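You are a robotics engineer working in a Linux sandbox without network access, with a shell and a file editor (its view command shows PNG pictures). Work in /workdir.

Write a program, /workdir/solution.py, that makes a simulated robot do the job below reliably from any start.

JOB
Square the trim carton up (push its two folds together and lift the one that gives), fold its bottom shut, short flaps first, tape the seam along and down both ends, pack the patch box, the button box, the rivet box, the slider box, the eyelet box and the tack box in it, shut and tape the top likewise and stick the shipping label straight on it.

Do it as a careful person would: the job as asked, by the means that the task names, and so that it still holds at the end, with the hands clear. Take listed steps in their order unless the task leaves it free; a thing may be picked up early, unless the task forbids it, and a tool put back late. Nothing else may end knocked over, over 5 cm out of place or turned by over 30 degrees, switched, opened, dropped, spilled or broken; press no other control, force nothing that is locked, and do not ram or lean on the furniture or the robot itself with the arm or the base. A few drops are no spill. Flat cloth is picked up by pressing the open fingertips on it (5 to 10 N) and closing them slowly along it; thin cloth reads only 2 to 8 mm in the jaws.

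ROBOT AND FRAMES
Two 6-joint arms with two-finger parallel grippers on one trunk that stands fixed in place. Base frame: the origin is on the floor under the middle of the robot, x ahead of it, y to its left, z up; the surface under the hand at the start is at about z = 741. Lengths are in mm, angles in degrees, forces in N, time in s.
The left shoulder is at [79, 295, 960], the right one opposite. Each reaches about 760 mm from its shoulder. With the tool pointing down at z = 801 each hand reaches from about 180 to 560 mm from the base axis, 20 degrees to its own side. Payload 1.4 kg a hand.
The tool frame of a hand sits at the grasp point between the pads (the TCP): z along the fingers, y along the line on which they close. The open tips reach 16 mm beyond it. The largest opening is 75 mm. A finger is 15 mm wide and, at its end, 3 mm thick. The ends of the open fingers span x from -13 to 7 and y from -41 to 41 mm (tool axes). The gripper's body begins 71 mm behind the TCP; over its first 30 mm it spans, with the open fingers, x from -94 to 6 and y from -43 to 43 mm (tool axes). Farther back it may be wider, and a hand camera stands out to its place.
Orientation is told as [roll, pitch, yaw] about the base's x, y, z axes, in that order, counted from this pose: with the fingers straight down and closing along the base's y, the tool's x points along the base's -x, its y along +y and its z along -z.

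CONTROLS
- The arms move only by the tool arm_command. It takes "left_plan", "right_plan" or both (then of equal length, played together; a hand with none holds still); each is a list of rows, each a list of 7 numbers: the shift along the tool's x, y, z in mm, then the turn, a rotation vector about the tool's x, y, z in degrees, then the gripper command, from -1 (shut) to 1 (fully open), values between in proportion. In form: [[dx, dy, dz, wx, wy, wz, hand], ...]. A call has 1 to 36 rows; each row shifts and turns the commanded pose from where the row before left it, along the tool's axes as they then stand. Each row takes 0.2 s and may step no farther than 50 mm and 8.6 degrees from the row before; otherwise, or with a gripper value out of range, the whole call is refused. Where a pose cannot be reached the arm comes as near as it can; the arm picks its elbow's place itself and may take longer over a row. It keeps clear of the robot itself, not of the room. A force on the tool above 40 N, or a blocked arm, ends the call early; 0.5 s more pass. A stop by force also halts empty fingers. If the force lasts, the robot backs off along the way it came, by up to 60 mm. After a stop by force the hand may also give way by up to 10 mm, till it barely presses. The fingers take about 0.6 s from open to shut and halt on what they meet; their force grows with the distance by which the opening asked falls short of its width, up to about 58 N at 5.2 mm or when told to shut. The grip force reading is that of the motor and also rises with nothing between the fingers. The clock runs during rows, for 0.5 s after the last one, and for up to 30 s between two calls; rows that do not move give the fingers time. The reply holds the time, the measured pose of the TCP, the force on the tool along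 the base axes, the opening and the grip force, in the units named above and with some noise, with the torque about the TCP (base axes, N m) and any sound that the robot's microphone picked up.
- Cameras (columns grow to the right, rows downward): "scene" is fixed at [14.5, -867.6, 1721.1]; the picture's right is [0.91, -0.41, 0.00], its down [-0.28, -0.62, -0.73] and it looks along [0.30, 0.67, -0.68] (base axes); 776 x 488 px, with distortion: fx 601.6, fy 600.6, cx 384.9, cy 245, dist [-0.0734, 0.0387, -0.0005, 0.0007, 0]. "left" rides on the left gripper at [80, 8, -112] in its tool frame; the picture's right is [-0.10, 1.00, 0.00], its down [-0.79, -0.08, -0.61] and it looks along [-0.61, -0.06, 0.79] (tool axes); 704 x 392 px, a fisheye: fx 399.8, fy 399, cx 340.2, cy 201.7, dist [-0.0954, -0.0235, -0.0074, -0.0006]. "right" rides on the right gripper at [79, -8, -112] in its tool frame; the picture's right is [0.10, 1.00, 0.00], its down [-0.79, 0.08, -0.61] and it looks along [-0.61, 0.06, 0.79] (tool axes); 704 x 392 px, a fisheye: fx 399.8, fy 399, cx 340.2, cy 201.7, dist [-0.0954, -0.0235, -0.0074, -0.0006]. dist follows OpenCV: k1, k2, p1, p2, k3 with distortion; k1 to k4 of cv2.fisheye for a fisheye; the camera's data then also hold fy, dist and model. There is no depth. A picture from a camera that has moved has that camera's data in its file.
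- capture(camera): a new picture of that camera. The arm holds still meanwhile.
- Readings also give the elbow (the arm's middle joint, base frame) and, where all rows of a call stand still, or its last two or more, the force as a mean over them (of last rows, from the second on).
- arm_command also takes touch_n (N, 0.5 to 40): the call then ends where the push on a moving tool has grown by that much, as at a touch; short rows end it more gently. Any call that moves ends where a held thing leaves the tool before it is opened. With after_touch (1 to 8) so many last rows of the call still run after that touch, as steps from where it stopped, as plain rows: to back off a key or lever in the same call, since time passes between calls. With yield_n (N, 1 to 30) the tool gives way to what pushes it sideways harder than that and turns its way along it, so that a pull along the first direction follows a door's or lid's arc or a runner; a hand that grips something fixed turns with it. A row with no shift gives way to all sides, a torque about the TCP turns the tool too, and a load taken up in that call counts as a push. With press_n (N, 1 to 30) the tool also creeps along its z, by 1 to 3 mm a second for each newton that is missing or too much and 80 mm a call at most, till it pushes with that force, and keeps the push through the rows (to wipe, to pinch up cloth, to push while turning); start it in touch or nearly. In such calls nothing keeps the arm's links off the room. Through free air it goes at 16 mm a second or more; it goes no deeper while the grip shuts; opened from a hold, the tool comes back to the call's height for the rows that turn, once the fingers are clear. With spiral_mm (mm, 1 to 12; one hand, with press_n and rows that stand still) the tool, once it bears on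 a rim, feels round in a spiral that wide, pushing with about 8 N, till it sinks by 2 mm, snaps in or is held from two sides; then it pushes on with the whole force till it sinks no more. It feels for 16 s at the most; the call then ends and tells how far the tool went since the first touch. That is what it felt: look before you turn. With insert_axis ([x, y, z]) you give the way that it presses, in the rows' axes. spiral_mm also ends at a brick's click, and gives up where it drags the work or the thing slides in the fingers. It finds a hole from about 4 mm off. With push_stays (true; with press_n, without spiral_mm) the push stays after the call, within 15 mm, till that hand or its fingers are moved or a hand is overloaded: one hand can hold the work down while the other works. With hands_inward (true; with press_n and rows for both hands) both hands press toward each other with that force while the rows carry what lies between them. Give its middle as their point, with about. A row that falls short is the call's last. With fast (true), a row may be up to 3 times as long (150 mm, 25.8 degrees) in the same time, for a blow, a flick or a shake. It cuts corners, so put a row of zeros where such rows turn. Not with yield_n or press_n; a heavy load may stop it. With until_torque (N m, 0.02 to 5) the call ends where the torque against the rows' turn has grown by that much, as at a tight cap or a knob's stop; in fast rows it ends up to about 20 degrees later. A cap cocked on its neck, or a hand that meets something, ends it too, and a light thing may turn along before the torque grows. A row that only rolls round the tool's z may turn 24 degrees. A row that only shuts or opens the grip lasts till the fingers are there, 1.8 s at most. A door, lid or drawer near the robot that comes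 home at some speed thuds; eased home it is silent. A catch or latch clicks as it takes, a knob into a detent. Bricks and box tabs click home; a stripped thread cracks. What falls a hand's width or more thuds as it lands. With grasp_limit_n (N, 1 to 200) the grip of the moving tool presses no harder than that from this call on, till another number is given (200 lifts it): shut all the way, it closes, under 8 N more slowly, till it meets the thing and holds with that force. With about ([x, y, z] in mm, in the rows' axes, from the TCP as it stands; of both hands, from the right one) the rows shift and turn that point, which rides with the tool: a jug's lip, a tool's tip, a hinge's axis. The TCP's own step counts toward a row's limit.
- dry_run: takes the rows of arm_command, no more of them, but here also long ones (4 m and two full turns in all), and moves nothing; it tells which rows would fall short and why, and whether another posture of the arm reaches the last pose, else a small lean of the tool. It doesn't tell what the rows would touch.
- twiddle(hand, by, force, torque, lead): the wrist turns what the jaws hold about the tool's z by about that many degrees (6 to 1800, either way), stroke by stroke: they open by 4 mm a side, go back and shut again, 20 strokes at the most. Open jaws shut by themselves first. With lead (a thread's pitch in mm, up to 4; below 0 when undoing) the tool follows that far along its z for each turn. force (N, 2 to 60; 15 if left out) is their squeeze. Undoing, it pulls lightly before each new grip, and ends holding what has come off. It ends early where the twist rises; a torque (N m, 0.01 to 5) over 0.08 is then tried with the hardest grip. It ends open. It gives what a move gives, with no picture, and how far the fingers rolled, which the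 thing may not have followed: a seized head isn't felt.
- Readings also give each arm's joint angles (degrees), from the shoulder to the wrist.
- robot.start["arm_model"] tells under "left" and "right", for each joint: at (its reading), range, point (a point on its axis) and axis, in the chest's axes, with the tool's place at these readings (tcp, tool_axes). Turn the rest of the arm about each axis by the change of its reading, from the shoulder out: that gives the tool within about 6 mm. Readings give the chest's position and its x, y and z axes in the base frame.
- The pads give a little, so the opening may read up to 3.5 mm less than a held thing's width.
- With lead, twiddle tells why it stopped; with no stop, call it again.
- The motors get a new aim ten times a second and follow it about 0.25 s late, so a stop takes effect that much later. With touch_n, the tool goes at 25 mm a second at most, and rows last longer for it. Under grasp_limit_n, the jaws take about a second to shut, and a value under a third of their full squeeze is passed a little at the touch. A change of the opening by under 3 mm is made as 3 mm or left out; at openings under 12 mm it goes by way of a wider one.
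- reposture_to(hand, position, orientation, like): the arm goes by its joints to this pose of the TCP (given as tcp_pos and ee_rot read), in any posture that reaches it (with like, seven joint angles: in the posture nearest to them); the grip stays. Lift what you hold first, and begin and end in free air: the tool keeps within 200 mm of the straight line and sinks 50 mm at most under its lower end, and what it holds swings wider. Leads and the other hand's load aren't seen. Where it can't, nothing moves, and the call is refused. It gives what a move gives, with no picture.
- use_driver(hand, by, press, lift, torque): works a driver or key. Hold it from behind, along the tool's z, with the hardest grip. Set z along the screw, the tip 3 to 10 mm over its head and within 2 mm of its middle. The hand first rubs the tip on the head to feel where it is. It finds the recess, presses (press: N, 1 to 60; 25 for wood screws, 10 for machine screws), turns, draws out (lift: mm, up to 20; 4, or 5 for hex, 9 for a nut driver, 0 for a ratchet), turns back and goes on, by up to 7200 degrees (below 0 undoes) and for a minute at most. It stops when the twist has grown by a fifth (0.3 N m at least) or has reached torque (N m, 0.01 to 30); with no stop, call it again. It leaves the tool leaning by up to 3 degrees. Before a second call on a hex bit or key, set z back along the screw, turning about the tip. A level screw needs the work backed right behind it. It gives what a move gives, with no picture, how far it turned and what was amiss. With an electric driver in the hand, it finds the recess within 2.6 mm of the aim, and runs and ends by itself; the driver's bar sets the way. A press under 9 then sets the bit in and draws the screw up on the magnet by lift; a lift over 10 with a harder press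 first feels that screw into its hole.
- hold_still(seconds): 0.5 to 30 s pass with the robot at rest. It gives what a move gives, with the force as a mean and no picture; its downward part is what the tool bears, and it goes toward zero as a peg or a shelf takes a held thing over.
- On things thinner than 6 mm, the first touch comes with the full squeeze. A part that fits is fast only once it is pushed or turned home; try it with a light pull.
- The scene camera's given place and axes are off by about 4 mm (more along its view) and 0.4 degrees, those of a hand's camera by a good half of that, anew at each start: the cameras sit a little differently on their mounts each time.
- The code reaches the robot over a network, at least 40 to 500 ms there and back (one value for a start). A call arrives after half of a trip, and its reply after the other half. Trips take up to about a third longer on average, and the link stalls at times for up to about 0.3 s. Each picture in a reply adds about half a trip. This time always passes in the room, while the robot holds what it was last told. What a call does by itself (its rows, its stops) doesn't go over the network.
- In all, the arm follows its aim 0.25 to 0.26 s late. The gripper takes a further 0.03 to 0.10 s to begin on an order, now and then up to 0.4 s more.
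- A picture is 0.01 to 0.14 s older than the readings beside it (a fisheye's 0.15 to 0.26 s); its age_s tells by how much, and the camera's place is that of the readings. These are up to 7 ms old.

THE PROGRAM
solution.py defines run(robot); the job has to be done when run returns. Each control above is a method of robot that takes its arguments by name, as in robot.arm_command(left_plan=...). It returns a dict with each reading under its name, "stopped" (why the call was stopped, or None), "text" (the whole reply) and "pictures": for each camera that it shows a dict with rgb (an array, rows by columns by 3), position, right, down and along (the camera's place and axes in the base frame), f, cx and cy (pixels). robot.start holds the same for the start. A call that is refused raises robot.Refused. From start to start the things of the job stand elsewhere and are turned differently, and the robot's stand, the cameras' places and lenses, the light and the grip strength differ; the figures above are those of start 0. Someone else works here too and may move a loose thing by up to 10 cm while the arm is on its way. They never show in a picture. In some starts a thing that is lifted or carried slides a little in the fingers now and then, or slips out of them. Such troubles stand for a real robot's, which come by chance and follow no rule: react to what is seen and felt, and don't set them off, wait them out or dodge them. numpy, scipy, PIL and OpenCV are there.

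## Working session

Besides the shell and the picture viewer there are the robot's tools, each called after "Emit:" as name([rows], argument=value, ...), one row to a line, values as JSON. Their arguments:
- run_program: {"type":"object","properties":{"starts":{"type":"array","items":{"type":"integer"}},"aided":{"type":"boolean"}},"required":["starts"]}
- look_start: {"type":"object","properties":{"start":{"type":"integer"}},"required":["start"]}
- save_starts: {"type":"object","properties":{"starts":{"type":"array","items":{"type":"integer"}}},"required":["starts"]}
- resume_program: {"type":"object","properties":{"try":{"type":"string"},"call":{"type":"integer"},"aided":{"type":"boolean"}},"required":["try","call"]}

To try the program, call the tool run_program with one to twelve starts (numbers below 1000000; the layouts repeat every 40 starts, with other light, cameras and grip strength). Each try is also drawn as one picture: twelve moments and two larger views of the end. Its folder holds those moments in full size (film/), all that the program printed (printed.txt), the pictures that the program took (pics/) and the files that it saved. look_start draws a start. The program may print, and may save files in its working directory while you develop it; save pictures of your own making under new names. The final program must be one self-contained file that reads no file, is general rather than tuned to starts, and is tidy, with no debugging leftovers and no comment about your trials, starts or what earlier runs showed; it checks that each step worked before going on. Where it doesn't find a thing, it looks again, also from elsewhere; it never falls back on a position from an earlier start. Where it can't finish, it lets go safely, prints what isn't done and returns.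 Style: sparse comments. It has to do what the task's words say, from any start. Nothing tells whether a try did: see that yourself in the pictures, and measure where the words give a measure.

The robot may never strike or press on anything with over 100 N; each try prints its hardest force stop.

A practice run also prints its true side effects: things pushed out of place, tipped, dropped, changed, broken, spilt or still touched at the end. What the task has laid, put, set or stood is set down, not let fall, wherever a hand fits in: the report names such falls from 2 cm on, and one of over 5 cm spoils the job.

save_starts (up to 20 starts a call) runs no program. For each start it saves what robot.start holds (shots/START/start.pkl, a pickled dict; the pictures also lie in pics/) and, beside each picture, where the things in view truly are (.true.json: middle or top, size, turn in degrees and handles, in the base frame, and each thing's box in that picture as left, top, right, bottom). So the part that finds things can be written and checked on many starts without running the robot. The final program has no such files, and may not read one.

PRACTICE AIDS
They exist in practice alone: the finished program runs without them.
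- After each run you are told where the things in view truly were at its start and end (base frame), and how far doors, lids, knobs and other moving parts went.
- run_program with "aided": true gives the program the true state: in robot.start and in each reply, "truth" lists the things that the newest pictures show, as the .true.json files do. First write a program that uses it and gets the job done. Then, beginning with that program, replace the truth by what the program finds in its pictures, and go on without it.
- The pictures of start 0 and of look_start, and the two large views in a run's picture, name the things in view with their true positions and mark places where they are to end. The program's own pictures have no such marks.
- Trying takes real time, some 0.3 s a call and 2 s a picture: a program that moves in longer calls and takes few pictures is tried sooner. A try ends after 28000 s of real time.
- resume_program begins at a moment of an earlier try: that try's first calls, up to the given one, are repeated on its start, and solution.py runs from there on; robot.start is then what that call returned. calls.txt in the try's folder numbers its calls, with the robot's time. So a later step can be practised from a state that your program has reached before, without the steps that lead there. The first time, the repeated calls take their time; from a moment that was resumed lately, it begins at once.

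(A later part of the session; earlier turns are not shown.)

```bash
cd /workdir && cat src/i_label.py src/z_run.py devlib.py mk.py t1.py stubs.py
```

```text
    # ------------------------------------------------------------ the label

    def take_label(self):
        """Peels the label off the feeder; returns how far the fingers are turned from its short side."""
        arms = self.arms

        def way(side):
            return [label_grip(self.label, side, 25, off, up) for off, up in ((45, 10), (25, 0), (0, 0), (6, 14), (30, 50))]

        arms.room["feeder"] = feeder_blocks(self.label)[:1]
        arms.jaws("right", opening(28))
        side = arms.easiest("right", [(side, way(side)) for side in (0, 10, 20, -10, 30)], 14)[1]
        if side is None:
            raise Failed("the label is out of reach")
        arms.travel(right=way(side)[0], still=2)
        view = arms.picture("right")
        label = fit_label(view, self.label, feeder=True)
        note("label", keep=("label", [view], self.label), found=label)
        if label is None:
            arms.room["feeder"] = feeder_blocks(self.label)
            self.label = self.look_for("label", partial(find_label, table=self.table), "right")
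            raise Failed("the label is not where it was")
        self.label = label
        arms.reach("right", way(side)[1], 3)
        arms.reach("right", way(side)[2], 2)
        for grip in (opening(16), opening(10), opening(4)):
            arms.jaws("right", grip)
        arms.jaws("right", SHUT, grasp_limit_n=200)
        arms.go(right=way(side)[3:], step=6)
        return side

    def label_spot(self):
        """Across a long flap, clear of its edge."""
        carton = self.carton
        return carton.top() + carton.across * 40, np.column_stack([-carton.seam, -carton.across, EZ])

    def fingertip(self, label, u, v, up, force=0):
        """The command that puts the shut left hand over a point of the label."""
        at = (label[0] + label[1] @ V(u, v, 0) - self.carton.top()) @ self.carton.R
        pose, tip = fingertips_astride(self.carton, at[0], 0, up, -at[1])
        return self.arms.bend("left", pose, -EZ * force, tip)

    def see_label(self):
        spot = self.label_spot()
        self.arms.travel(left=back(self.fingertip(spot, -9, 0, 0), 75), grip=SHUT, still=2)
        view = self.arms.picture("left")
        label = fit_label(view, spot)
        note("label", keep=("label", [view], spot), found=label)
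        return label

    def lay_label(self):
        """The right hand lays the label on the carton, and slips out from under it while the left holds it down."""
        self.bring((420, 0), upright(-15))
        arms, spot = self.arms, self.label_spot()
        if self.label_tried and self.see_label():
            return
        side, self.label_tried = self.take_label(), True
        arms.travel(right=label_grip(spot, side, 35, -6, 50))
        arms.reach("right", label_grip(spot, side, 35, -6, 28), 3)
        arms.go(right=[label_grip(spot, side, 35, -5, 14), arms.bend("right", label_grip(spot, side, 35, -2, 3), -EZ * 3, TIP)], step=4)
        finger = partial(self.fingertip, self.see_label() or spot, -9, 0)
        arms.reach("left", finger(14), 2)
        arms.go(left=[finger(0, 7)] * 3, step=4)
        arms.go(right=(*label_grip(spot, side, 35, -2, 6), opening(6)), rows=4)
        arms.go(right=[label_grip(spot, side, 35, off, up) for off, up in ((12, 7), (30, 10))], step=4)
        arms.go(right=label_grip(spot, side, 35, 60, 60), left=finger(14), step=12)
        arms.go(left=back(finger(0), 75))
        if not self.see_label():
            raise Failed("the label is not on the carton")

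    def press_label(self):
        arms, label = self.arms, self.see_label()
        if label:
            finger = partial(self.fingertip, label)
            arms.reach("left", finger(-13, 0, 14), 2)
            for v in (0, 15, 30, -15, -30):
                arms.go(left=[finger(u, v, *how) for u in (-13, 0, 13) for how in ((12,), (0, 6), (0, 6), (12,))], step=9)
            arms.go(left=back(finger(0, 0, 12), 60))
            label = self.see_label()
        self.watch()
        if not label or abs(label[1][:, 0] @ self.carton.across) > sin(10):
            raise Failed("the label does not lie straight on the carton")


def steps(job):
    def shut(end):
        return [("fold the short %s flaps" % end, job.fold_short_flaps), ("fold the long %s flaps" % end, job.fold_long_flaps),
                ("tape the %s" % end, job.tape)]

    return [("look the table over", job.survey), ("make room for the carton", job.make_room), ("square the carton up", job.square_up),
            ("stand it bottom up", job.stand_on_its_top), ("get the tape gun ready", job.ready_gun), *shut("bottom"),
            ("turn the carton over", job.turn_over), *(("pack the %s" % name, partial(job.pack, name)) for name in BOXES), *shut("top"),
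            ("put the tape gun back", job.return_gun), ("lay the label on", job.lay_label), ("press the label down", job.press_label)]


def carry_out(job, step, tries=7):
    """Returns what went wrong last, if the step did not work in the end."""
    trouble = None
    for _ in range(tries):
        try:
            if trouble:
                job.recover()
            step()
            return None
        except Exception as error:
            trouble = str(error)
            note("TROUBLE", error=error)
    return trouble


def run(robot):
    job = Job(robot)
    todo = steps(job)
    for k, (what, step) in enumerate(todo):
        trouble = carry_out(job, step)
        if trouble:
            with suppress(Failed, robot.Refused):
                job.let_go()
                job.arms.travel(left=WATCH[0], right=WATCH[0], grip=OPEN)
            print("Could not %s: %s." % (what, trouble))
            print("Not done: %s." % ", ".join(what for what, _ in todo[k:]))
            return
    print("The carton is packed, taped and labelled.")


# ======== dev only
import json, pickle, base64, traceback, time as _time
np.set_printoptions(suppress=True, linewidth=200, precision=1)
_LOG = open("log.txt", "w")
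_print = print
def print(*a):
    _print(*a, file=_LOG, flush=True)
def I(v):
    return ",".join("%d" % round(x) for x in np.ravel(v))
KNOWN = ("taken","stopped","text","pictures","truth","time_s","chest position","chest axes")
REC = None
def freeze(job):
    a = job.arms
    d = {k: (type(v).__name__, dict(vars(v))) if type(v).__name__ in ("Carton", "Table") else ("", v) for k, v in vars(job).items() if k != "arms"}
    return base64.b64encode(pickle.dumps((d, a.error, a.weight, a.load, a.room, a.slack, a.holds, a.gain))).decode()
def thaw(job, text):
    a = job.arms; fixed = {k: a.room[k] for k in ("fixed", "table")}
    d, a.error, a.weight, a.load, a.room, a.slack, a.holds, a.gain = pickle.loads(base64.b64decode(text)); a.room.update(fixed)
    for k, (cls, v) in d.items():
        if cls: o = object.__new__(globals()[cls]); o.__dict__.update(v); v = o
        setattr(job, k, v)
class Rec:
    def __init__(self, r):
        global REC; REC = self
        self._r, self.n, self.job = r, RESUME["n"] if RESUME else 0, None
        self.start, self.Refused = r.start, r.Refused
        self.mock = hasattr(type(r), "mock"); self.heard = []
        self.f = open("state.txt", "w"); self.cur = {t["name"]: t for t in r.start.get("truth", [])}; self.truth = dict(self.cur)
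        if RESUME: self.start.update({k: v for k, v in RESUME["last"].items() if k not in r.start})
        self.start.setdefault("arm_model", MODEL); self.start.setdefault("chest position", [0, 0, 960])
    def write(self, out={}, stopped=(), step=None):
        a = self.job.arms
        cmd = {s: [a.sent[s][0].tolist(), a.sent[s][1].tolist()] for s in SIDES}
        for s in stopped: cmd[s] = [out[s + "_tcp_pos"], rpy(*out[s + "_ee_rot"]).tolist()]
        last = {k: v for k, v in {**a.last, **out}.items() if k.startswith(SIDES) or k == "time_s"}
        if not self.mock: self.f.write(json.dumps({"n": self.n, "step": step, "cmd": cmd, "grip": a.grip, "last": last, "job": freeze(self.job)}) + "\n"); self.f.flush()
    def __getattr__(self, name):
        def call(**kw):
            out = getattr(self._r, name)(**kw); self.n += 1
            if name == "capture": self.cur = {t["name"]: t for t in out.get("truth", [])}; self.truth.update(self.cur)
            if out.get("stopped"): print("  STOP #%d" % self.n, out["stopped"][:150])
            for k in out:
                if "out of reach" in k: print("  SHORT #%d" % self.n, k[:5], str(out[k])[:200])
                if k not in KNOWN and not k.startswith("stop") and not k.startswith(SIDES) and not str(out[k]).replace("rip", "").strip(", ") == "": print("  KEY #%d" % self.n, k, str(out[k])[:200])
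            self.write(out, [s for s in SIDES if out.get("stopped") and s + "_plan" in kw])
            return out
        return call
def mkjob(robot):
    r = Rec(robot); job = r.job = Job(r); a = job.arms
    if r.mock: robot.a, robot.rec = a, r
    if RESUME:
        a.sent = {s: (np.array(v[0]), np.array(v[1])) for s, v in RESUME["cmd"].items()}; a.grip = RESUME["grip"]
        thaw(job, RESUME["job"])
        a.correct(a.error)
    return job
def play(job, first, last=99):
    for k, (what, step) in enumerate(steps(job)):
        if first <= k <= last:
            t = _time.time()
            try: trouble = carry_out(job, step)
            except Exception as e:
                if REC.mock: raise
                print("CRASH #%d" % REC.n, repr(e), where(e)); return False
            if trouble:
                print("FAILED #%d %s: %s" % (REC.n, what, trouble)); return False
            REC.write(step=k)
            print("== %d %s: call %d, t=%.0f (real %.0f)" % (k, what, REC.n, job.arms.last["time_s"], _time.time() - t))
    return True
def where(e):
    return ">".join("%s:%d" % (f.name, f.lineno) for f in traceback.extract_tb(e.__traceback__)[1:])
_picture = Arms.picture
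def picture(self, camera):
    cam = _picture(self, camera); cam.truth, cam.n = dict(REC.cur), REC.n; return cam
Arms.picture = picture
def dump(kind, views, *args):
    if REC.mock: return
    vs = [{**vars(v), "rgb": cv2.imencode(".png", v.rgb)[1]} for v in views]
    args = [("Carton", vars(x)) if isinstance(x, Carton) else x for x in args]
    pickle.dump((kind, [{k: x for k, x in v.items() if k in ("rgb","p","R","f","c","k","fish","h","w","side","joints","mount","robot","truth","n","gain")} for v in vs], args), open("see_%03d_%s.pkl" % (REC.n, kind), "wb"))
def seen(views):
    return {n: t for v in views for n, t in v.truth.items()}
def against(text, found, T):
    if not found: return " NONE"
    if isinstance(found, (bool, np.bool_)): return " in the carton"
    if isinstance(found, Carton):
        K = true_carton(T, found) if T else None
        return " " + show(found) + (" e %s %.1f sh %.0f fl %s" % (I(found.centre - K.centre), found.yaw - K.yaw, found.shear - K.shear, I((found.flaps - K.flaps)[:4])) if K else "")
    out = " %s %.0f" % (I(found[0]), heading(found[1][:, 0])) + (" h%d" % (2 * found[2][2]) if len(found) > 2 else "")
    name = "red tape gun" if text.startswith("gun") else "shipping label" if text.startswith("label") else " ".join(text.split()[:2])
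    t = T.get(name)
    if t:
        c = V(*t["handles"][0]) + rz(t["yaw"]) @ EX * 65 if "gun" in name else V(*t["centre"])
        out += " e %s %.1f tilt %s" % (I((found[0] - c) @ found[1]), wrap(heading(found[1][:, 0]) - t["yaw"] - 90 * ("label" in name), 180), t.get("tilt"))
    return out
SUPPORT = []
def note(text, job=None, *frame, roller=None, cams=(), clamp=None, keep=None, found=0, check=None, error=None):
    if not text: return
    if text.startswith("   support"): SUPPORT.append(text.split()[-1]); return
    if error:
        if REC.mock: raise error
        text += " %s %s" % (error, where(error))
    if keep: dump(*keep)
    if not isinstance(found, int) or found is True: text += against(text, found, seen(keep[1]) if keep else REC.truth if "found" in text else REC.cur)
    if check:
        T = seen(check); text += " table %d %d %d" % (job.table.near, job.table.left, job.table.right)
        for n, f in [("carton", job.carton), ("gun", job.gun), ("label", job.label), *job.boxes.items()]: text += "\n     " + n + against(n, f, T)
    elif job and not REC.mock:
        a = job.arms; C = job.carton
        if frame:
            pivot, right = frame
            for s in SIDES: pt = TIP if s == "left" or a.grip[s] < 0 else Squaring.PUSHER; P = a.point(s, pt) - pivot; F = a.force(s, pt); text += " | %s u%d h%d F %d,%d" % (s[0], P @ right, P[2], F @ right, F[2])
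        if clamp:
            for s in SIDES: text += " | %s %s F %s" % (s[0], I(a.point(s, TIP)), I(a.force(s, TIP)))
        if roller is not None:
            text += " at %s F %s w %.1f" % (I((a.point("right", roller) - C.top()) @ C.R), I(a.force("right", roller) @ C.R), a.width("right")); G = a.pose("right")[1] @ job.gun_held[1]; text += " lean %.0f" % np.degrees(np.arctan2(-G[:, 0] @ C.seam, -G[2, 0]))
        if SPY:
            for c in cams: dump("note", [a.picture(c)], text, C, job.gun_held)
            a.picture("scene")
        K = (SPY or text == "packed") and REC.cur and true_carton(REC.cur, C)
        if K:
            text += "  >" + show(K)
            if text.startswith("packed"): text += "".join("\n     %s %s %s" % (n, I((V(*t["centre"]) - K.centre) @ K.R), t["tilt"]) for n, t in REC.cur.items() if n in BOXES and norm((V(*t["centre"]) - K.centre)[:2]) < 120)
    if SUPPORT: text += " sup " + " ".join(SUPPORT); SUPPORT.clear()
    print("#%d" % REC.n, text)
SPY = False
def true_carton(T, like):
    """The true carton, labelled as near as possible to the carton 'like'."""
    names = ("front", "left", "back", "right")
    g = [v["now"] if "back" not in k else 180 - v["now"] for k, v in T.items() if k.endswith("wall") and k.startswith("trim")]
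    g = g[0] if g else 90
    d = V(-cos(g), sin(g), 0) * 86.5
    L = {"front": -d, "back": d, "left": V(-121.5, 0, 0), "right": V(121.5, 0, 0)}
    d = V(cos(g), sin(g), 0) * 86.5; L["front"], L["back"] = -d, d
    A, B, W = [], [], []
    for n, t in T.items():
        k = n.split()
        if n == "trim carton": A.append(L["front"]); B.append(t["centre"])
        elif n.startswith("trim carton") and k[-1] == "wall": A.append(L[k[2]]); B.append(t["centre"])
        elif n.startswith("trim carton") and k[-1] == "flap":
            A.append(L[k[2]] + EZ * (50.5 if k[2] in ("front", "back") else 47) * (1 if k[3] == "top" else -1)); B.append(t["pivot"])
    if len(A) < 3: return None
    A, B = np.array(A, float), np.array(B, float)
    best = None
    for sx in (1, -1):
        A2 = A * V(sx, 1, 1)
        r, e = Rot.align_vectors(B - B.mean(0), A2 - A2.mean(0))
        if best is None or e < best[0] - 1 or (sx == HAND and e < best[0] + 1): best = (e, r.as_matrix(), A2, sx)
    e, R, A2, sx = best
    c = B.mean(0) - R @ A2.mean(0)
    S = max((np.diag(s) for s in ((1, 1, 1), (-1, -1, 1), (1, -1, -1), (-1, 1, -1))), key=lambda S: np.trace(like.R.T @ R @ S))
    g = g if sx == 1 else 180 - g
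    out = Carton(c, R @ S, g if S[2, 2] > 0 else 180 - g, like.flaps)
    for i, o in enumerate((-EY, EX, EY, -EX)):
        o = S @ o
        nm = "front" if o[1] < -.5 else "back" if o[1] > .5 else "right" if o[0] * sx > 0 else "left"
        for k, top in ((i, S[2, 2] > 0), (i + 4, S[2, 2] < 0)):
            t = T.get("trim carton %s %s flap" % (nm, "top" if top else "bottom"))
            if t: out.flaps[k] = t["now"]
    out.err = e
    return out
HAND = 1
def show(C):
    return "C %s yaw %.0f up %s sh %.0f fl %s|%s" % (I(C.centre), C.yaw, I(C.R[2] * 100), C.shear, I(C.flaps[:4]), I(C.flaps[4:]))

def level(C):
    up = np.argmax(np.abs(C.R[2])); axis = np.cross(C.R[:, up] * np.sign(C.R[2, up]), EZ)
    R = from_rotvec(np.degrees(axis)) @ C.R
    return Carton(C.centre, R, C.shear, C.flaps)
LAYOUT = dict(near=[223,178,273,268,223,328,223,223,178,198,223,178,223,268,178,220,220,220,173,220], edge=[512,567,562,467,417,607,462,512,512,562,512,512,462,612,467,417,467,467,562,467], foot=[685,660,730,680,660,770,690,690,630,640,700,585,675,745,615,665,640,680,655,655],
  label=[(613,-339),(567,-272),(538,-352),(643,-463),(528,-514),(582,-309),(523,-462),(516,-414),(450,-415),(571,-299),(529,-416),(449,-405),(498,-456),(558,-303),(450,-465),(540,-513),(483,-465),(671,-459),(516,-362),(580,-399)])
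MODEL = {'left': {'at': [14.68, 11.43, 0.0, 97.04, 71.39, 90.0, 14.83], 'range': [[-148.0, 173.0], [-88.0, 118.0], [0.0, 0.0], [2.0, 175.0], [-88.0, 88.0], [2.0, 178.0], [-118.0, 118.0]], 'point': [[60.0, 300.0, -40.9], [79.3, 294.9, 0.0], [79.3, 294.9, 0.0], [130.0, 281.6, 258.8], [373.1, 217.9, 238.0], [411.5, 207.9, 164.1], [373.4, 217.9, 128.7]], 'axis': [[0.0, 0.0, -1.0], [0.2535, 0.9673, 0.0], [0.0, 0.0, 0.0], [0.2535, 0.9673, 0.0], [0.2535, 0.9673, 0.0], [0.9673, -0.2535, 0.0024], [-0.0023, 0.0007, 1.0]], 'slides': [False, False, False, False, False, False, False], 'tcp': [329.7, 217.7, -2.4], 'tool_axes': [[-1.0, -0.0025, -0.0023], [-0.0025, 1.0, -0.0007], [0.0023, -0.0007, -1.0]]}, 'right': {'at': [44.82, 18.21, 0.0, 88.3, 73.09, 90.15, 44.75], 'range': [[-148.0, 173.0], [-88.0, 118.0], [0.0, 0.0], [2.0, 175.0], [-88.0, 88.0], [2.0, 178.0], [-118.0, 118.0]], 'point': [[60.0, -300.0, -40.9], [74.2, -285.9, 0.0], [74.2, -285.9, 0.0], [132.7, -227.7, 250.8], [311.4, -50.2, 238.7], [339.8, -22.0, 165.0], [312.0, -49.7, 129.4]], 'axis': [[0.0, 0.0, 1.0], [-0.7049, 0.7093, 0.0], [0.0, 0.0, 0.0], [-0.7049, 0.7093, 0.0], [-0.7049, 0.7093, 0.0], [-0.7093, -0.7049, -0.0071], [0.0069, 0.0031, -1.0]], 'slides': [False, False, False, False, False, False, False], 'tcp': [268.9, -49.3, -1.9], 'tool_axes': [[-1.0, -0.0012, -0.0069], [-0.0012, 1.0, 0.0031], [0.0069, 0.0031, -1.0]]}}
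def inspect(job, top=True):
    a, C = job.arms, job.carton
    for s, way in (("left", 1), ("right", -1)):
        at = C.top() + C.seam * way * 123 - EZ * 40; best = None
        for d, h, side, spin in itertools.product((140, 100, 60), (110, 170), (0, 60, -60, 120), (0, 40, -40, 80, -80, 120, -120)):
            q = a.gaze(s, at + C.seam * way * d + EZ * h + C.across * side, at, spin)
            if q is not None and a.kin[s].margin(q) > 5 and a.clearance({OTHER[s]: a.aim(OTHER[s]), s: q}, [s]) > 15: best = q; break
        if best is not None:
            a.travel(still=2, grip=OPEN, **{s: best}); dump("inspect", [a.picture(s)], C, way); a.travel(**{s: WATCH[0]})
"""mk.py test.py [try call]: builds solution.py and runs it on the mock."""
import sys, json, os, glob, traceback, time
R = None
if len(sys.argv) > 2:
    d = glob.glob("/workdir/runs/%s*" % sys.argv[2])[0]
    key = ("step", int(sys.argv[3][1:])) if sys.argv[3][0] == "s" else ("n", int(sys.argv[3]))
    R = [x for x in map(json.loads, open(d + "/state.txt")) if x.get(key[0]) == key[1]][-1]
    R.pop("truth", None); print("resume", d.split("/")[-1], R["n"]); os.environ.setdefault("S", str(int(d.split("start")[-1]) % 20))
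src = "".join(open(f).read() for f in sorted(glob.glob("/workdir/src/*.py"))) + "\nRESUME = %r\n" % (R,) + open("devlib.py").read() + open(sys.argv[1]).read()
if not os.environ.get("DRY"): open("solution.py", "w").write(src)
if os.environ.get("NOMOCK"): compile(src, "s", "exec"); sys.exit()
os.makedirs("tmp/mock%s" % os.environ.get("S", ""), exist_ok=True); os.chdir("tmp/mock%s" % os.environ.get("S", ""))
open("built.py", "w").write(src)
M = {}
exec(compile(src, os.getcwd() + "/built.py", "exec"), M)
exec(open("/workdir/stubs.py").read(), M)
ZONE = []
_bend = M["Arms"].bend
def bend(self, s, pose, force, point):
    out = _bend(self, s, pose, force, point); q = self.solve(s, *out[:2])
    if q is None or self.kin[s].margin(q) < 1.1: M["print"]("! #%d %s bent to a limit" % (M["REC"].n + 1, s))
    return pose
M["Arms"].bend = bend
import numpy as np, pickle
class Mock:
    mock = True
    class Refused(Exception): pass
    def __init__(s):
        d = pickle.load(open("/workdir/shots/%s/start.pkl" % os.environ.get("S", "7"), "rb"))
        s.start = d; s.t = 0; s.held = {}
        s.kin = {h: M["Kin"](d["arm_model"][h], np.array(d["chest position"])) for h in M["SIDES"]}
        if R: d.update(R["last"])
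        s.P = {h: (np.array(d[h + "_tcp_pos"], float), M["rpy"](*d[h + "_ee_rot"])) for h in M["SIDES"]}
        if R and R["cmd"]: s.P = {h: tuple(map(np.array, v)) for h, v in R["cmd"].items()}
        s.q = {h: s.kin[h].ik(*s.P[h], np.array(d[h + "_joint angles"])[M["Kin"].J])[0] for h in M["SIDES"]}
        s.m = dict(s.q)
        s.w = {h: d[h + "_grip_width"] for h in M["SIDES"]}
        d.update(s.reply())
    def reply(s):
        d = {"stopped": None, "time_s": s.t, "text": "", "heard": "snap" if getattr(s, "snap", 0) else ""}
        for h in M["SIDES"]:
            p, Rm = s.kin[h].chain(s.m[h])[:2]
            d.update({h + "_tcp_pos": p.tolist(), h + "_ee_rot": M["to_rpy"](Rm).tolist(), h + "_force": [0,0,0], h + "_finger_force": 0, h + "_torque": [0,0,0], h + "_grip_width": s.w[h], h + "_joint angles": np.insert(s.q[h], 2, 0).tolist()})
        return d
    def arm_command(s, left_plan=None, right_plan=None, **kw):
        plans = {h: r for h, r in (("left", left_plan), ("right", right_plan)) if r}
        low = {}; a = s.a
        def note(k, v, lim):
            if v < lim: low[k] = min(low.get(k, 99), round(v))
        for i in range(len(left_plan or right_plan)):
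            for h, rows in plans.items():
                r = rows[i]
                assert np.linalg.norm(r[:3]) <= 50 and np.linalg.norm(r[3:6]) <= 8.6, r
                p, Rm = s.P[h]
                s.P[h] = p + Rm @ r[:3], Rm @ M["from_rotvec"](r[3:6]); s.w[h] = max(round(37.5 * (r[6] + 1)), s.held.get(h, 0))
                if r[6] > -1: s.held[h] = 0
                elif "grasp_limit_n" in kw:
                    near = [b for b in s.rec.job.boxes.values() if np.linalg.norm(b[0] - p) < 35]
                    s.held[h] = 2 * near[0][2][np.abs(Rm[:, 1] @ near[0][1]).argmax()] if near else 21.8 if h == "right" else 2.5; s.w[h] = s.held[h]
                s.q[h] = s.kin[h].ik(*s.P[h], s.q[h])[0]
                s.m[h] = np.clip(s.m[h], s.q[h] - M["SLACK"], s.q[h] + M["SLACK"])
                note(h[0] + ":joint", s.kin[h].margin(s.q[h]), 5)
            B = {h: a.spheres(h, a.true(h, s.m[h]) + a.droop(h, s.q[h])) for h in M["SIDES"]}
            def lab(h, k):
                n = len(B[h][0]); nl = len(a.load[h]); nf = n - 15 - nl - 17
                return "finger" if k < nf else "body" if k < nf + 12 else "wrist" if k < nf + 14 else "cam" if k < nf + 17 else "load" if k < n - 15 else "arm"
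            for h in plans:
                P, r = B[h]
                ZONE.extend((s.rec.n, *x[:2], t) for x, t in zip(P[:-2], r) if x[2] - t < 790)
                for g, boxes in a.room.items():
                    for j, (c, Rb, half) in enumerate(boxes):
                        d = np.linalg.norm(np.maximum(np.abs((P[:-2] - c) @ Rb) - half, 0), axis=1) - r[:-2]
                        for k in np.where(d < 8)[0]:
                            if (lab(h, k) not in ("finger", "load") or g != "carton" or d[k] < -9 and lab(h, k) == "load") and (lab(h, k), g) not in (("load", "table"), ("finger", "table")): note("%s:%s-%s%d" % (h[0], lab(h, k), g, j), d[k], 8)
                note(h[0] + ":self", (M["cdist"](P[:-13], P[-6:]) - r[:-13, None] - r[-6:]).min(), 15)
            d = M["cdist"](B["left"][0], B["right"][0]) - B["left"][1][:, None] - B["right"][1]
            i, j = np.unravel_index(d.argmin(), d.shape); note(lab("left", i) + "/" + lab("right", j), d.min(), 18 if lab("left", i) + lab("right", j) != "fingerfinger" else 0)
            for h, dd in zip(M["SIDES"], (d, d.T)): dd[len(dd) - 15 - len(a.load[h]):len(dd) - 15] = 999
            i, j = np.unravel_index(d.argmin(), d.shape); note("guard:" + lab("left", i) + "/" + lab("right", j), d.min(), 56 if lab("left", i) + lab("right", j) != "fingerfinger" else 3)
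        if low: M["print"]("!", "#%d" % (s.rec.n + 1), " ".join("%s=%d" % kv for kv in low.items()))
        s.t += 0.2 * len(left_plan or right_plan) + 0.8
        f = sys._getframe(1); s.snap = False
        while f: s.snap |= f.f_code.co_name == "run_tape" and f.f_locals.get("lean", 99) < 39; f = f.f_back
        return s.reply()
    def hold_still(s, seconds): return s.reply()
    def capture(s, camera): return {"pictures": s.start["pictures"], "truth": [t for c in ("scene", "left", "right") for t in json.load(open("/workdir/shots/%s/pics/000_%s.true.json" % (os.environ.get("S", "7"), c)))["things"]]}
t0 = time.time()
try:
    m = Mock(); M["run"](m); print("mock ok, %.0f s (cpu %.0f)" % (m.t, time.time() - t0))
except Exception:
    print("after call", m.rec.n, "".join(l for l in traceback.format_exc().splitlines(True)[-19:] if "^^" not in l and "~~" not in l).replace(os.getcwd(), ""))
np.save("zone.npy", np.array(ZONE))
print("".join(l for l in open("log.txt") if l.startswith(("!", "==")) or os.environ.get("V")))
def run(robot):
    job = mkjob(robot)
    if play(job, 0): inspect(job)

def _lay(views):
    return int(np.argmin(np.linalg.norm(V(*LAYOUT["label"]) - seen(views)["shipping label"]["centre"][:2], axis=1)))
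def _table(self, views):
    k = _lay(views); self.left, self.right, self.near = LAYOUT["edge"][k], LAYOUT["edge"][k] - 1340, LAYOUT["near"][k]
Table.__init__ = _table
def find_leaflet(views):
    k = _lay(views); slope, half = turn(EY, -56.5), V(155, 211, 0)
    return block(V(LAYOUT["foot"][k], LAYOUT["edge"][k] - 600, TABLE) + slope @ V(half[0], 0, -70), half + V(10, 4, 73), slope)
def white_balance(views): return np.ones(3)
def fit_errors(kin, views): return {s: np.zeros(15) for s in SIDES}
def fit_carton(views, guess, loose=(), wide=False): return level(guess)
def find_flat_carton(views):
    t = seen(views).get("trim carton") or {"centre": [415, -97, 743], "yaw": -113}; R = lying(t["yaw"] + 90)
    return Carton((0, 0, 0), R, 2).rested(V(*t["centre"]) - R[:, 0] * SHORT, R)
def find_label(views, table):
    t = seen(views)["shipping label"]; return V(*t["centre"]), rz(wrap(t["yaw"] + 90, 180) + 180)
def fit_label(view, guess, feeder=False): return guess
def find_gun(views, table):
    T = seen(views); t = T.get("red tape gun")
    if t is None: t = {"yaw": -5, "handles": [[T["shipping label"]["centre"][0] * 0.6 + 70, max(-670, T["shipping label"]["centre"][1] - 200), 769]]}
    G = rz(t["yaw"]); return V(*t["handles"][0]) + G @ V(65, 0, 0), G
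def fit_gun(view, guess): return guess
def find_box(views, name, table, others, tipped):
    t = seen(views)[name]; return box_at((0, 0, BOXES[name] / 2), t["centre"][:2], t["yaw"])
def fit_box(view, name, guess, share=0): return guess
def in_carton(*a): return True
def showing(*a): return []
def bare_end(*a): return False
```

```bash
cd /workdir && W=260 N=30 ./sm.sh 090 8; W=200 ./lg.sh 090 8 "found" | head -50
```

```text
-- 090_start8: == 0 look the table over: call 30, t=44 (real 184)
#33 TROUBLE the button box is not where it was make_room>clear_work_area>shift_one>pick>grasp>see_box:1900
  SHORT #59 right row 3 (row 3: the arm would meet the robot's body; short by 8.0 mm and 0.0 degrees)
#59 TROUBLE an arm was stopped make_room>clear_work_area>shift_one>pick>grasp>reach>go>play:393
  SHORT #87 right row 3 (row 3: the arm would meet the robot's body; short by 8.0 mm and 0.0 degrees)
#87 TROUBLE an arm was stopped make_room>clear_work_area>shift_one>pick>grasp>reach>go>play:393
  SHORT #113 right row 3 (row 3: the arm would meet the robot's body; short by 10.0 mm and 0.0 degrees)
#113 TROUBLE an arm was stopped make_room>clear_work_area>shift_one>pick>grasp>reach>go>play:393
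  SHORT #139 right row 3 (row 3: the arm would meet the robot's body; short by 11.0 mm and 0.0 degrees)
#139 TROUBLE an arm was stopped make_room>clear_work_area>shift_one>pick>grasp>reach>go>play:393
  SHORT #167 right row 3 (row 3: the arm would meet the robot's body; short by 8.0 mm and 0.0 degrees)
#167 TROUBLE an arm was stopped make_room>clear_work_area>shift_one>pick>grasp>reach>go>play:393
  SHORT #195 right row 3 (row 3: the arm would meet the robot's body; short by 6.0 mm and 0.0 degrees)
#195 TROUBLE an arm was stopped make_room>clear_work_area>shift_one>pick>grasp>reach>go>play:393
FAILED #195 make room for the carton: an arm was stopped
#30 patch box found 538,180,759 69 h36 e 0,1,1 -0.2 tilt 0 sup 40,89,936 40,95,176 31,81,285 26,32,364
#30 button box found 229,140,758 148 h34 e 1,-1,0 -2.8 tilt 1 sup 25,35,243
#30 rivet box found 506,342,756 61 h30 e -1,1,1 3.2 tilt 0 sup 27,37,336
#30 slider box found 346,191,756 59 h30 e -1,-1,1 -0.7 tilt 0 sup 31,40,301
#30 eyelet box found 277,302,755 140 h28 e 0,-1,1 -0.4 tilt 0 sup 27,18,324
#30 tack box found 563,-19,755 15 h28 e -2,0,0 -1.3 tilt 1 sup 27,45,327
#30 found table 178 512 -777
     carton C 334,-138,747 yaw 3 up 0,-100,0 sh 2 e 1,2,-1 -0.1 sh 0 fl 0,0,0,0
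     gun 378,-584,769 9 e 1,2,0 1.7 tilt 0
     label 449,-415,815 180 e 1,0,0 -0.3 tilt 0
     patch box 538,180,759 69 h36 e 0,1,1 -0.2 tilt 0
     button box 229,140,758 148 h34 e 1,-1,0 -2.8 tilt 1
     rivet box 506,342,756 61 h30 e -1,1,1 3.2 tilt 0
     slider box 346,191,756 59 h30 e -1,-1,1 -0.7 tilt 0
     eyelet box 277,302,755 140 h28 e 0,-1,1 -0.4 tilt 0
     tack box 563,-19,755 15 h28 e -2,0,0 -1.3 tilt 1 sup 34,0,327
== 0 look the table over: call 30, t=44 (real 184)
#30 shift button box left (1, -1, 0, -30) from [229.3 139.5] to [410. 380.] room 30
#33 button box NONE sup 8,71,62
#33 TROUBLE the button box is not where it was make_room:2024>clear_work_area:2019>shift_one:2005>pick:1936>grasp:1917>see_box:1900
#36 watch C 334,-139,747 yaw 3 up 0,-100,0 sh 2 e 0,1,-1 -0.2 sh 0 fl 0,0,0,0 sup 40,0,60
#51 search button box
#51 button box found 229,138,758 151 h34 e 0,0,0 -0.5 tilt 1 sup 23,11,111
#51 shift button box right (1, 1, 35, 0) from [228.9 137.8] to [430. 140.] room 25
#54 button box 230,141,756 149 h34 e 0,-3,-2 -2.0 tilt 1 sup 30,80,51
#58 button box 228,142,757 150 h34 e 2,-3,-1 -0.7 tilt 1 sup 31,77,47
  SHORT #59 right row 3 (row 3: the arm would meet the robot's body; short by 8.0 mm and 0.0 degrees)
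#59 TROUBLE an arm was stopped make_room:2024>clear_work_area:2019>shift_one:2005>pick:1936>grasp:1925>reach:424>go:413>play:393
#64 watch C 333,-140,747 yaw 3 up 0,-100,0 sh 2 e -1,0,-1 -0.6 sh 0 fl 0,0,0,0 sup 41,0,60
#79 search button box
#79 button box found 228,138,758 150 h34 e 0,1,0 -1.3 tilt 1 sup 22,7,113
#79 shift button box right (1, 1, 35, 0) from [228.2 137.5] to [430. 140.] room 25
#82 button box 230,142,756 149 h34 e 1,-3,-2 -2.1 tilt 1 sup 30,84,51
#86 button box 228,143,757 151 h34 e 3,-4,-1 0.2 tilt 1 sup 28,75,51
  SHORT #87 right row 3 (row 3: the arm would meet the robot's body; short by 8.0 mm and 0.0 degrees)
#87 TROUBLE an arm was stopped make_room:2024>clear_work_area:2019>shift_one:2005>pick:1936>grasp:1925>reach:424>go:413>play:393
#92 watch C 334,-140,747 yaw 3 up 0,-100,0 sh 2 e 0,0,-1 -0.4 sh 0 fl 0,0,0,0 sup 41,0,60
#107 search button box
#107 button box found 228,138,758 150 h34 e 1,0,0 -0.8 tilt 1 sup 23,8,110
#107 shift button box right (1, 1, 35, 0) from [228.3 138.3] to [430. 140.] room 25
#110 button box 231,141,757 149 h34 e 0,-3,-1 -1.5 tilt 1 sup 31,83,51
#110 slider box 346,191,756 59 h30 e -1,-1,1 -0.7 tilt 0 sup 29,56,36
#112 button box 229,142,755 150 h34 e 2,-3,-3 -0.8 tilt 1 sup 30,74,51
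  SHORT #113 right row 3 (row 3: the arm would meet the robot's body; short by 10.0 mm and 0.0 degrees)
#113 TROUBLE an arm was stopped make_room:2024>clear_work_area:2019>shift_one:2005>pick:1936>grasp:1925>reach:424>go:413>play:393
#118 watch C 333,-140,747 yaw 3 up 0,-100,0 sh 2 e -1,0,-1 -0.6 sh 0 fl 0,0,0,0 sup 41,0,60
#133 search button box
#133 button box found 228,138,758 150 h34 e 1,1,0 -1.5 tilt 1 sup 21,7,109
#133 shift button box right (1, 1, 35, 0) from [228.2 137.8] to [430. 140.] room 25
#136 button box 230,142,756 150 h34 e 1,-3,-2 -1.5 tilt 1 sup 30,83,51
```

```bash
cd /workdir && W=220 ./lg.sh 090 12 "== 16" | head -70
```

```text
== 16 fold the long top flaps: call 647, t=1242 (real 91)
#649 gun 361,-453,769 53 e -4,1,0 -0.2 tilt 1 sup 37,100,21
#652 gun 365,-451,769 52 e 1,0,0 -0.6 tilt 1 sup 41,100,18
#660 over the seam at -136,-1,34 F 0,1,0 w 21.8 lean -4
#662 roll (-155, -51, -3) at -153,0,-55 F 0,1,1 w 21.8 lean -4
#663 roll (-138, -51, -3, 2) at -134,2,-53 F 2,1,0 w 21.8 lean -4
#664 roll (-136, -51, -3, 5) at -136,2,-53 F 4,1,1 w 21.8 lean -4
  KEY #665 heard snap, rip
#665 roll (-136, -40, -3, 5, 1) at -136,2,-44 F 4,1,2 w 21.8 lean -4
#666 roll (-136, -27, -3, 5, 1) at -135,0,-30 F 4,1,2 w 21.8 lean -4
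#667 roll (-136, -12, -2, 5, 1) at -136,-1,-13 F 4,1,1 w 21.8 lean -3
#668 roll (-136, -6, -1, 1.5, 1) at -131,-4,-4 F 1,1,1 w 21.8 lean -3
#669 roll (-135, 10, 1, 1, 0) at -124,-2,9 F 0,2,1 w 21.8 lean -1
#670 roll (-122, 13, 3, 1, -2) at -123,2,13 F 1,1,-1 w 21.8 lean 2
#671 roll (-110, 12, 4, 1, -7) at -134,29,-17 F 3,1,0 w 21.8 lean 5
#672 roll (-80, 12, 6, 1, -8) at -136,24,-22 F 6,1,1 w 21.8 lean 11
#673 roll (-48, 12, 7, 1, -10) at -134,28,-24 F 8,0,0 w 22.1 lean 15
  KEY #675 heard snap, rip
#675 roll (-10, 12, 9, 1, -8) at -39,45,-49 F 4,-1,0 w 21.8 lean 10
#676 roll (30, 12, 15, 1, -7) at -51,43,-39 F 7,-2,1 w 21.8 lean 22
  SHORT #677 right row 6 (row 6: the arm would meet the other arm; short by 5.0 mm and 1.0 degrees)
#677 TROUBLE an arm was stopped tape:1863>run_tape:1823>roll:1346>go:413>play:393
  KEY #680 heard snap, rip
  KEY #681 heard snap
  STOP #683 stopped in row 2 (right hand): the force on the tool passed its limit at 43 N (the readings are from after the stop); the commanded pose is now the me
#686 WARN drift right [-10.1  12.8 -18.8  12.3 -10.6  -2.3]
#689 WARN drift left [ 1.4  0.7 -0.3  0.3  1.6  0.8]
#691 watch C 307,64,794 yaw 56 up 0,0,100 sh 92 fl 48,95,42,98|90,100,90,102 e 1,1,1 -0.5 sh -1 fl 0,0,-1,2 sup 7,-27,151 40,-3,164
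#706 search tape gun
#708 gun 521,-326,769 54 e 2,1,-1 -0.4 tilt 0 sup 35,100,248 41,90,52
#711 gun 514,-340,769 53 e -13,-2,-1 -1.1 tilt 0 sup 40,77,44
  STOP #712 stopped in row 3 (right hand): the force on the tool passed its limit at 42 N (the readings are from after the stop); the commanded pose is now the me
#712 TROUBLE an arm was stopped tape:1855>ready_gun:1800>move_gun:1794>take_gun:1759>reach:424>go:413>play:393
#715 WARN drift right [-0.7 -2.9  3.5 -2.8 -0.8 -1.3]
#720 watch C 307,62,794 yaw 56 up 0,0,100 sh 92 fl 47,95,42,98|90,100,90,102 e 1,-1,1 -0.6 sh -1 fl -1,0,-1,2 sup 39,-3,161
#735 search tape gun
#737 gun 521,-326,769 54 e 2,1,-1 -0.3 tilt 0 sup 36,100,243 42,86,53
#740 gun 513,-340,769 53 e -13,-2,-1 -1.1 tilt 0 sup 40,74,44
  STOP #741 stopped in row 3 (right hand): the force on the tool passed its limit at 43 N (the readings are from after the stop); the commanded pose is now the me
#741 TROUBLE an arm was stopped tape:1855>ready_gun:1800>move_gun:1794>take_gun:1759>reach:424>go:413>play:393
#744 WARN drift right [-0.4 -3.4  4.6 -3.5 -0.4 -1.4]
#747 WARN drift left [ 2.7  0.4 -0.5  0.7  2.2  1.5]
#749 watch C 308,63,794 yaw 57 up 0,0,100 sh 92 fl 48,95,42,98|90,100,90,102 e 2,-1,1 -0.4 sh -1 fl 0,0,-1,2 sup 38,-5,161
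#764 search tape gun
#766 gun 521,-326,769 54 e 3,1,-1 -0.4 tilt 0 sup 36,100,243 43,90,52
#769 gun 514,-339,769 53 e -12,-1,-1 -0.7 tilt 0 sup 39,73,44
  STOP #770 stopped in row 3 (right hand): the force on the tool passed its limit at 42 N (the readings are from after the stop); the commanded pose is now the me
#770 TROUBLE an arm was stopped tape:1855>ready_gun:1800>move_gun:1794>take_gun:1759>reach:424>go:413>play:393
#773 WARN drift right [-0.7 -3.1  3.8 -2.9 -0.7 -1.4]
#778 watch C 306,63,794 yaw 56 up 0,0,100 sh 92 fl 47,95,42,98|90,100,90,102 e 0,-1,1 -0.6 sh 0 fl -1,0,-1,2 sup 38,-3,162
#793 search tape gun
#795 gun 521,-327,769 53 e 2,0,-1 -0.8 tilt 0 sup 35,100,241 40,86,51
#798 gun 513,-341,769 53 e -14,-2,-1 -1.1 tilt 0 sup 39,74,44
  STOP #799 stopped in row 3 (right hand): the force on the tool passed its limit at 42 N (the readings are from after the stop); the commanded pose is now the me
#799 TROUBLE an arm was stopped tape:1855>ready_gun:1800>move_gun:1794>take_gun:1759>reach:424>go:413>play:393
#802 WARN drift left [ 1.7  0.5 -0.8  0.8  0.5  0.6]
#802 WARN drift right [-0.5 -3.5  4.2 -3.  -0.8 -1.6]
#807 watch C 307,62,794 yaw 57 up 0,0,100 sh 92 fl 48,95,41,98|90,100,90,102 e 1,-1,1 -0.4 sh -1 fl 0,0,-2,2 sup 38,-3,160
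#822 search tape gun
#824 gun 521,-327,769 53 e 2,0,-1 -1.1 tilt 0 sup 36,100,245 39,85,52
#827 gun 514,-339,769 53 e -12,-2,-1 -1.1 tilt 0 sup 41,75,44
  STOP #828 stopped in row 3 (right hand): the force on the tool passed its limit at 45 N (the readings are from after the stop); the commanded pose is now the me
#828 TROUBLE an arm was stopped tape:1855>ready_gun:1800>move_gun:1794>take_gun:1759>reach:424>go:413>play:393
#831 WARN drift left [ 1.8  0.1 -0.6  0.7  0.8  0.6]
#831 WARN drift right [-1.  -4.3  5.9 -4.3 -0.8 -2.2]
#834 WARN drift left [ 2.5  0.6 -1.2  1.2  1.5  1.5]
#836 watch C 308,62,794 yaw 57 up 0,0,100 sh 92 fl 48,95,43,98|90,100,90,102 e 1,-1,1 -0.0 sh -1 fl 0,0,0,2 sup 36,-4,159
#851 search tape gun
#853 gun 521,-326,769 54 e 2,1,-1 -0.2 tilt 0 sup 36,100,244 41,88,51
#856 gun 514,-339,769 52 e -12,-2,-1 -1.6 tilt 0 sup 40,74,45
```

```bash
cd /workdir && W=170 ./lg.sh 090 12 "== 15" "== 16" | tail -8; W=120 ./lg.sh 090 13 "== 16" "== 17" | head -32; ls runs/090_start12 runs/090_start12/film | head -40; sed -n '655,685p' runs/090_start12/calls.txt | cut -c1-120
```

```text
#634 fold 30 extra 0.3 -1.5 l in -4 up -3 r in 0 up -1
#635 fold 42 extra 0.0 -1.3 l in -3 up 0 r in 0 up -1
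#636 fold 53 extra 0.0 -0.9 l in -2 up -3 r in 0 up -1
#637 fold 64 extra 0.0 -0.7 l in 0 up -1 r in 0 up -1
#638 fold 76 extra 0.0 -0.8 l in 1 up -2 r in 0 up -1
#639 fold 90 extra 0.0 -0.9 l in 1 up -4 r in -1 up -1
#647 watch C 409,-61,794 yaw 51 up 0,0,100 sh 92 fl 52,95,54,98|90,100,90,102 e 2,-1,1 -0.3 sh -1 fl 1,0,1,2 sup 34,-2,160
== 16 fold the long top flaps: call 647, t=1242 (real 91)
== 16 fold the long top flaps: call 554, t=1106 (real 91)
#556 gun 355,-496,769 45 e -2,1,0 -0.2 tilt 0 sup 33,100,21
#559 gun 354,-497,769 45 e -4,1,0 -0.2 tilt 0 sup 34,99,19
#567 over the seam at -139,-1,40 F 0,0,-2 w 21.8 lean -3
#569 roll (-155, -51, -3) at -153,3,-57 F 0,0,1 w 21.8 lean -4
#570 roll (-138, -51, -3, 2) at -133,3,-52 F 2,0,0 w 21.8 lean -5
#571 roll (-136, -51, -3, 5) at -137,3,-52 F 5,0,0 w 21.8 lean -4
#572 roll (-136, -40, -3, 5, 1) at -137,0,-44 F 4,1,2 w 21.8 lean -4
#573 roll (-136, -27, -3, 5, 1) at -137,0,-32 F 4,1,2 w 21.8 lean -4
#574 roll (-136, -12, -2, 5, 1) at -137,-2,-14 F 4,1,1 w 21.8 lean -3
#575 roll (-136, -6, -1, 1.5, 1) at -129,-8,-3 F 1,2,2 w 21.8 lean -2
#576 roll (-135, 10, 1, 1, 0) at -117,2,7 F 0,1,1 w 21.8 lean -2
#577 roll (-122, 13, 3, 1, -2) at -103,7,8 F 0,0,-1 w 21.8 lean -1
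#578 roll (-110, 12, 4, 1, -7) at -97,6,8 F 1,0,-7 w 21.8 lean 1
#579 roll (-80, 12, 6, 1, -8) at -71,0,8 F 1,0,-8 w 21.8 lean 4
#580 roll (-48, 12, 7, 1, -10) at -45,1,9 F 1,0,-10 w 21.8 lean 5
#582 roll (-10, 12, 9, 1, -8) at -6,-2,9 F 1,0,-7 w 21.8 lean 8
#583 roll (30, 12, 15, 1, -7) at 35,0,9 F 1,0,-7 w 21.8 lean 14
#584 roll (65, 12, 24, 1, -7) at 70,2,9 F 0,-1,-7 w 21.8 lean 23
#585 roll (92, 12, 33, 1, -6) at 93,-1,8 F 1,0,-4 w 21.8 lean 32
#586 roll (108, 12, 40, 0, -5) at 102,1,8 F 1,1,-2 w 21.8 lean 40
#587 roll (124, 10, 47, 0, -2) at 121,-6,8 F 1,2,0 w 21.8 lean 46
#588 roll (136, -4, 51) at 135,-4,-2 F 1,1,1 w 21.8 lean 50
#589 roll (136, -22, 52) at 138,-8,-14 F 0,1,0 w 21.8 lean 51
#590 roll (134, -22, 52, -2) at 137,-1,-21 F -1,1,0 w 21.8 lean 51
#591 roll (134, -24, 52, -5, -1) at 138,0,-23 F -4,1,-1 w 21.8 lean 51
#592 roll (134, -35, 51, -6, -2) at 140,6,-38 F -6,-1,-2 w 21.8 lean 51
  KEY #593 heard rip, snap, rip
#593 roll (134, -46, 47, -6, -2) at 141,6,-58 F -6,-1,-2 w 21.8 lean 48
#594 roll (134, -46, 42, -4, -1) at 139,0,-57 F -4,0,0 w 21.8 lean 42
  KEY #595 heard snap
#595 roll (134, -46, 38, -4, -1) at 142,1,-56 F -4,-1,-1 w 21.8 lean 38
runs/090_start12:
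calls.txt
film
film.png
log.txt
pics
printed.txt
see_030_survey.pkl
see_033_box.pkl
see_035_box.pkl
see_044_box.pkl
see_046_box.pkl
see_050_box.pkl
see_055_carton.pkl
see_070_search.pkl
see_072_box.pkl
see_076_box.pkl
see_085_box.pkl
see_087_box.pkl
see_091_box.pkl
see_100_box.pkl
see_103_box.pkl
see_107_box.pkl
see_116_box.pkl
see_119_box.pkl
see_122_box.pkl
see_131_box.pkl
see_133_box.pkl
see_137_box.pkl
see_146_carton.pkl
see_161_search.pkl
see_163_box.pkl
see_167_box.pkl
see_176_box.pkl
see_189_carton.pkl
see_211_carton.pkl
see_226_carton.pkl
see_234_carton.pkl
see_242_carton.pkl
see_244_gun.pkl
655 1259.6 s arm_command
656 1261.0 s arm_command
657 1264.1 s arm_command
658 1268.8 s arm_command
659 1276.8 s arm_command
660 1278.2 s arm_command
661 1280.5 s arm_command
662 1281.7 s arm_command
663 1283.4 s arm_command
664 1285.0 s arm_command
665 1286.3 s arm_command
666 1287.3 s arm_command
667 1288.6 s arm_command
668 1290.3 s arm_command
669 1291.4 s arm_command
670 1292.9 s arm_command
671 1294.7 s arm_command
672 1296.6 s arm_command
673 1298.5 s arm_command
674 1305.0 s arm_command
675 1306.8 s arm_command
676 1309.3 s arm_command
677 1311.2 s arm_command
678 1312.4 s arm_command
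679 1314.1 s arm_command
680 1316.7 s arm_command
681 1324.7 s arm_command
682 1325.9 s arm_command
683 1326.9 s arm_command
684 1328.2 s arm_command
685 1329.9 s arm_command
```

```bash
cd /workdir && cat t2.py; cat tmp/lib.py; cat tmp/ed.py; cat tmp/v9.py; cat tmp/vi.py
```

```text
def run_tape(self, plan):
        arms = self.arms; F, N = -46, -42
        arms.travel(right=plan.gun(-140, 35, -3), speed=0.7, still=2)
        arms.go(right=[plan.gun(-175, 25, -3), plan.gun(-175, F + 6, -3)], step=15)
        plan.roll((-155, F, -3), (-138, F, -3, 2), (-136, F, -3, 5), level=True)
        plan.roll((-136, -38, -3, 5, 1), (-136, -27, -3, 5, 1), (-136, -12, -2, 5, 1), (-136, -6, -1, 1.5, 1), (-135, 10, 1, 1, 0), (-122, 13, 3, 1, -2),
                  (-110, 12, 4, 1, -7), (-80, 12, 6, 1, -8), (-48, 12, 7, 1, -10))
        arms.go(left=[plan.astride(60, 48, 12), plan.astride(50, 0, 20, 52), plan.beside(0, 12), plan.beside(16)], step=12)
        plan.roll((-10, 12, 9, 1, -8), (30, 12, 15, 1, -7), (65, 12, 24, 1, -7), (92, 12, 33, 1, -6), (108, 12, 40, 0, -5), (124, 10, 47, 0, -2))
        plan.roll((136, -4, 51), (136, -22, 52), (134, -22, 52, -2), (134, -24, 52, -5, -1), level=True)
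        plan.roll((134, -34, 51, -6, -2), (134, N, 47, -6, -2))
        for lean in range(42, 17, -4):
            if plan.cut:
                break
            plan.roll((134, N, lean, -4, -1))
        plan.roll((134, N, lean), (155, N, lean), (170, -40, lean))
        arms.go(left=plan.beside(0, 60))
        arms.travel(left=ASIDE)
        arms.go(right=[plan.gun(*row) for row in ((170, 0, 25), (160, 70, 25), (160, 120, 15))], step=15)
Job.run_tape = run_tape
def run(robot):
    job = mkjob(robot)
    play(job, 7, 7); inspect(job)
import glob,pickle,json,os,sys
src = "".join(open(f).read() for f in sorted(glob.glob("/workdir/src/*.py")))
exec(src)
np.set_printoptions(suppress=True, linewidth=200, precision=1)
def note(*a,**k): pass
def scene_cam(run, img=None):
    d=glob.glob('/workdir/runs/%s'%run)[0]; j=json.load(open(d+'/pics/000_scene.json'))
    j=j.get('camera',j); j['rgb']=cv2.imread(img or d+'/pics/000_scene.png')[...,::-1].copy(); return Cam(j)
def edges_of(b):
    c,R,h=b; P=[c+R@(h*V(i,j,0)) for i,j in ((1,1),(1,-1),(-1,-1),(-1,1))]; return list(zip(P,P[1:]+P[:1]))
def draw(cam,img,segs,col=(0,255,255),sc=1):
    for a,b in segs:
        uv=(cam.project(np.linspace(a,b,12))+0.5)*sc-0.5; cv2.polylines(img,[np.round(uv*8).astype(np.int32)],False,col,1,cv2.LINE_AA,3)
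    return img
def load(f):
    kind, vs, args = pickle.load(open(f,'rb')); out=[]
    for v in vs:
        c=object.__new__(Cam); c.__dict__.update(v); c.rgb=cv2.imdecode(v['rgb'],1); out.append(c)
    def un(x):
        if isinstance(x,tuple) and len(x)==2 and isinstance(x[0],str) and x[0]=='Carton':
            c=object.__new__(Carton); c.__dict__.update(x[1]); return c
        return x
    return kind,out,[un(x) for x in args]
def save(f,ims,cols=None,gamma=1):
    if not isinstance(ims,list): ims=[ims]
    cols=cols or len(ims)
    ims=[np.dstack([i]*3) if i.ndim==2 else i for i in ims]
    h=max(i.shape[0] for i in ims); w=max(i.shape[1] for i in ims)
    ims=[np.pad(i,((0,h-i.shape[0]+2),(0,w-i.shape[1]+2),(0,0))) for i in ims]
    while len(ims)%cols: ims.append(ims[0]*0)
    m=np.vstack([np.hstack(ims[k:k+cols]) for k in range(0,len(ims),cols)])[:,:,::-1]
    cv2.imwrite(f,(255*(np.clip(m,0,255)/255.)**gamma).astype(np.uint8))
def I(v): return ",".join("%d" % round(x) for x in np.ravel(v))
def surveys():
    d={}
    for f in sorted(glob.glob('/workdir/runs/*/see_*survey.pkl')): d[int(f.split('/')[-2].split('start')[1])]=f
    return dict(sorted(d.items()))
def seen(views): return {n:t for v in views for n,t in v.truth.items()}
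_d=open('/workdir/devlib.py').read()
exec(_d[_d.index('def true_carton'):_d.index('LAYOUT = ')])
def cartons(pat='*'):
    return sorted(glob.glob('/workdir/runs/%s/see_*_carton.pkl'%pat))
def name(f): return f.split('/')[-2].replace('_start',':')+':'+f.split('see_')[1][:3]
def path(n,kind):
    a,b,c=n.split(':'); return '/workdir/runs/%s_start%s/see_%s_%s.pkl'%(a,b,c,kind)
WB=pickle.load(open('/workdir/tmp/wb.pkl','rb')) if os.path.exists('/workdir/tmp/wb.pkl') else {}
_load=load
def load(f):
    k,vs,a=_load(f); st=int(f.split('/')[-2].split('start')[1])
    for v in vs:
        if not hasattr(v,'gain'): v.gain=WOOD/WB.get(st,WB[0])[getattr(v,'side','left')]
        if not hasattr(v,'robot'): v.robot=np.zeros((0,4))
    return k,vs,a
def sub(f,a,b):
    f='/workdir/'+f; s=open(f).read(); assert s.count(a)==1,(f,a,s.count(a)); open(f,'w').write(s.replace(a,b))
def between(f,a,z,b):
    """replace from the start of a up to (not including) z"""
    f='/workdir/'+f; s=open(f).read(); assert s.count(a)==1,(f,a,s.count(a)); i=s.index(a); j=s.index(z,i+1) if z else len(s); open(f,'w').write(s[:i]+b+s[j:])
from lib import *
ims=[]
for n in sys.argv[1:]:
    n,kind,*sel=n.split('/'); k,vs,a=load(path(n,kind)); ims+= [vs[int(i)].rgb for i in sel[0].split(',')] if sel else [v.rgb for v in vs[-2:]]
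save('m.png',[i[:330,30:680] for i in ims],2,0.8)
from lib import *
ims=[]
for f in sorted(glob.glob('/workdir/runs/%s_start*/see_*_inspect.pkl'%sys.argv[1])):
    _,(v,),(C,way)=load(f); a=np.arange(-75,75,0.6); 
    top=np.array([[C.top()+C.seam*way*u+C.across*x*way for x in a] for u in np.arange(60,123,0.6)]); wall=np.array([[C.top()+C.seam*way*123.3+C.across*x*way-EZ*z for x in a] for z in np.arange(0,90,0.6)])
    im=v.sample(np.vstack([top,wall])).copy(); 
    for z in (0,25,50): cv2.line(im,(0,int(105+z/0.6)),(12,int(105+z/0.6)),(0,255,255))
    cv2.putText(im,name(f)[4:]+' %d'%way,(2,12),0,0.45,(255,255,255)); ims.append(im)
save('m.png',ims,6,0.8)
```

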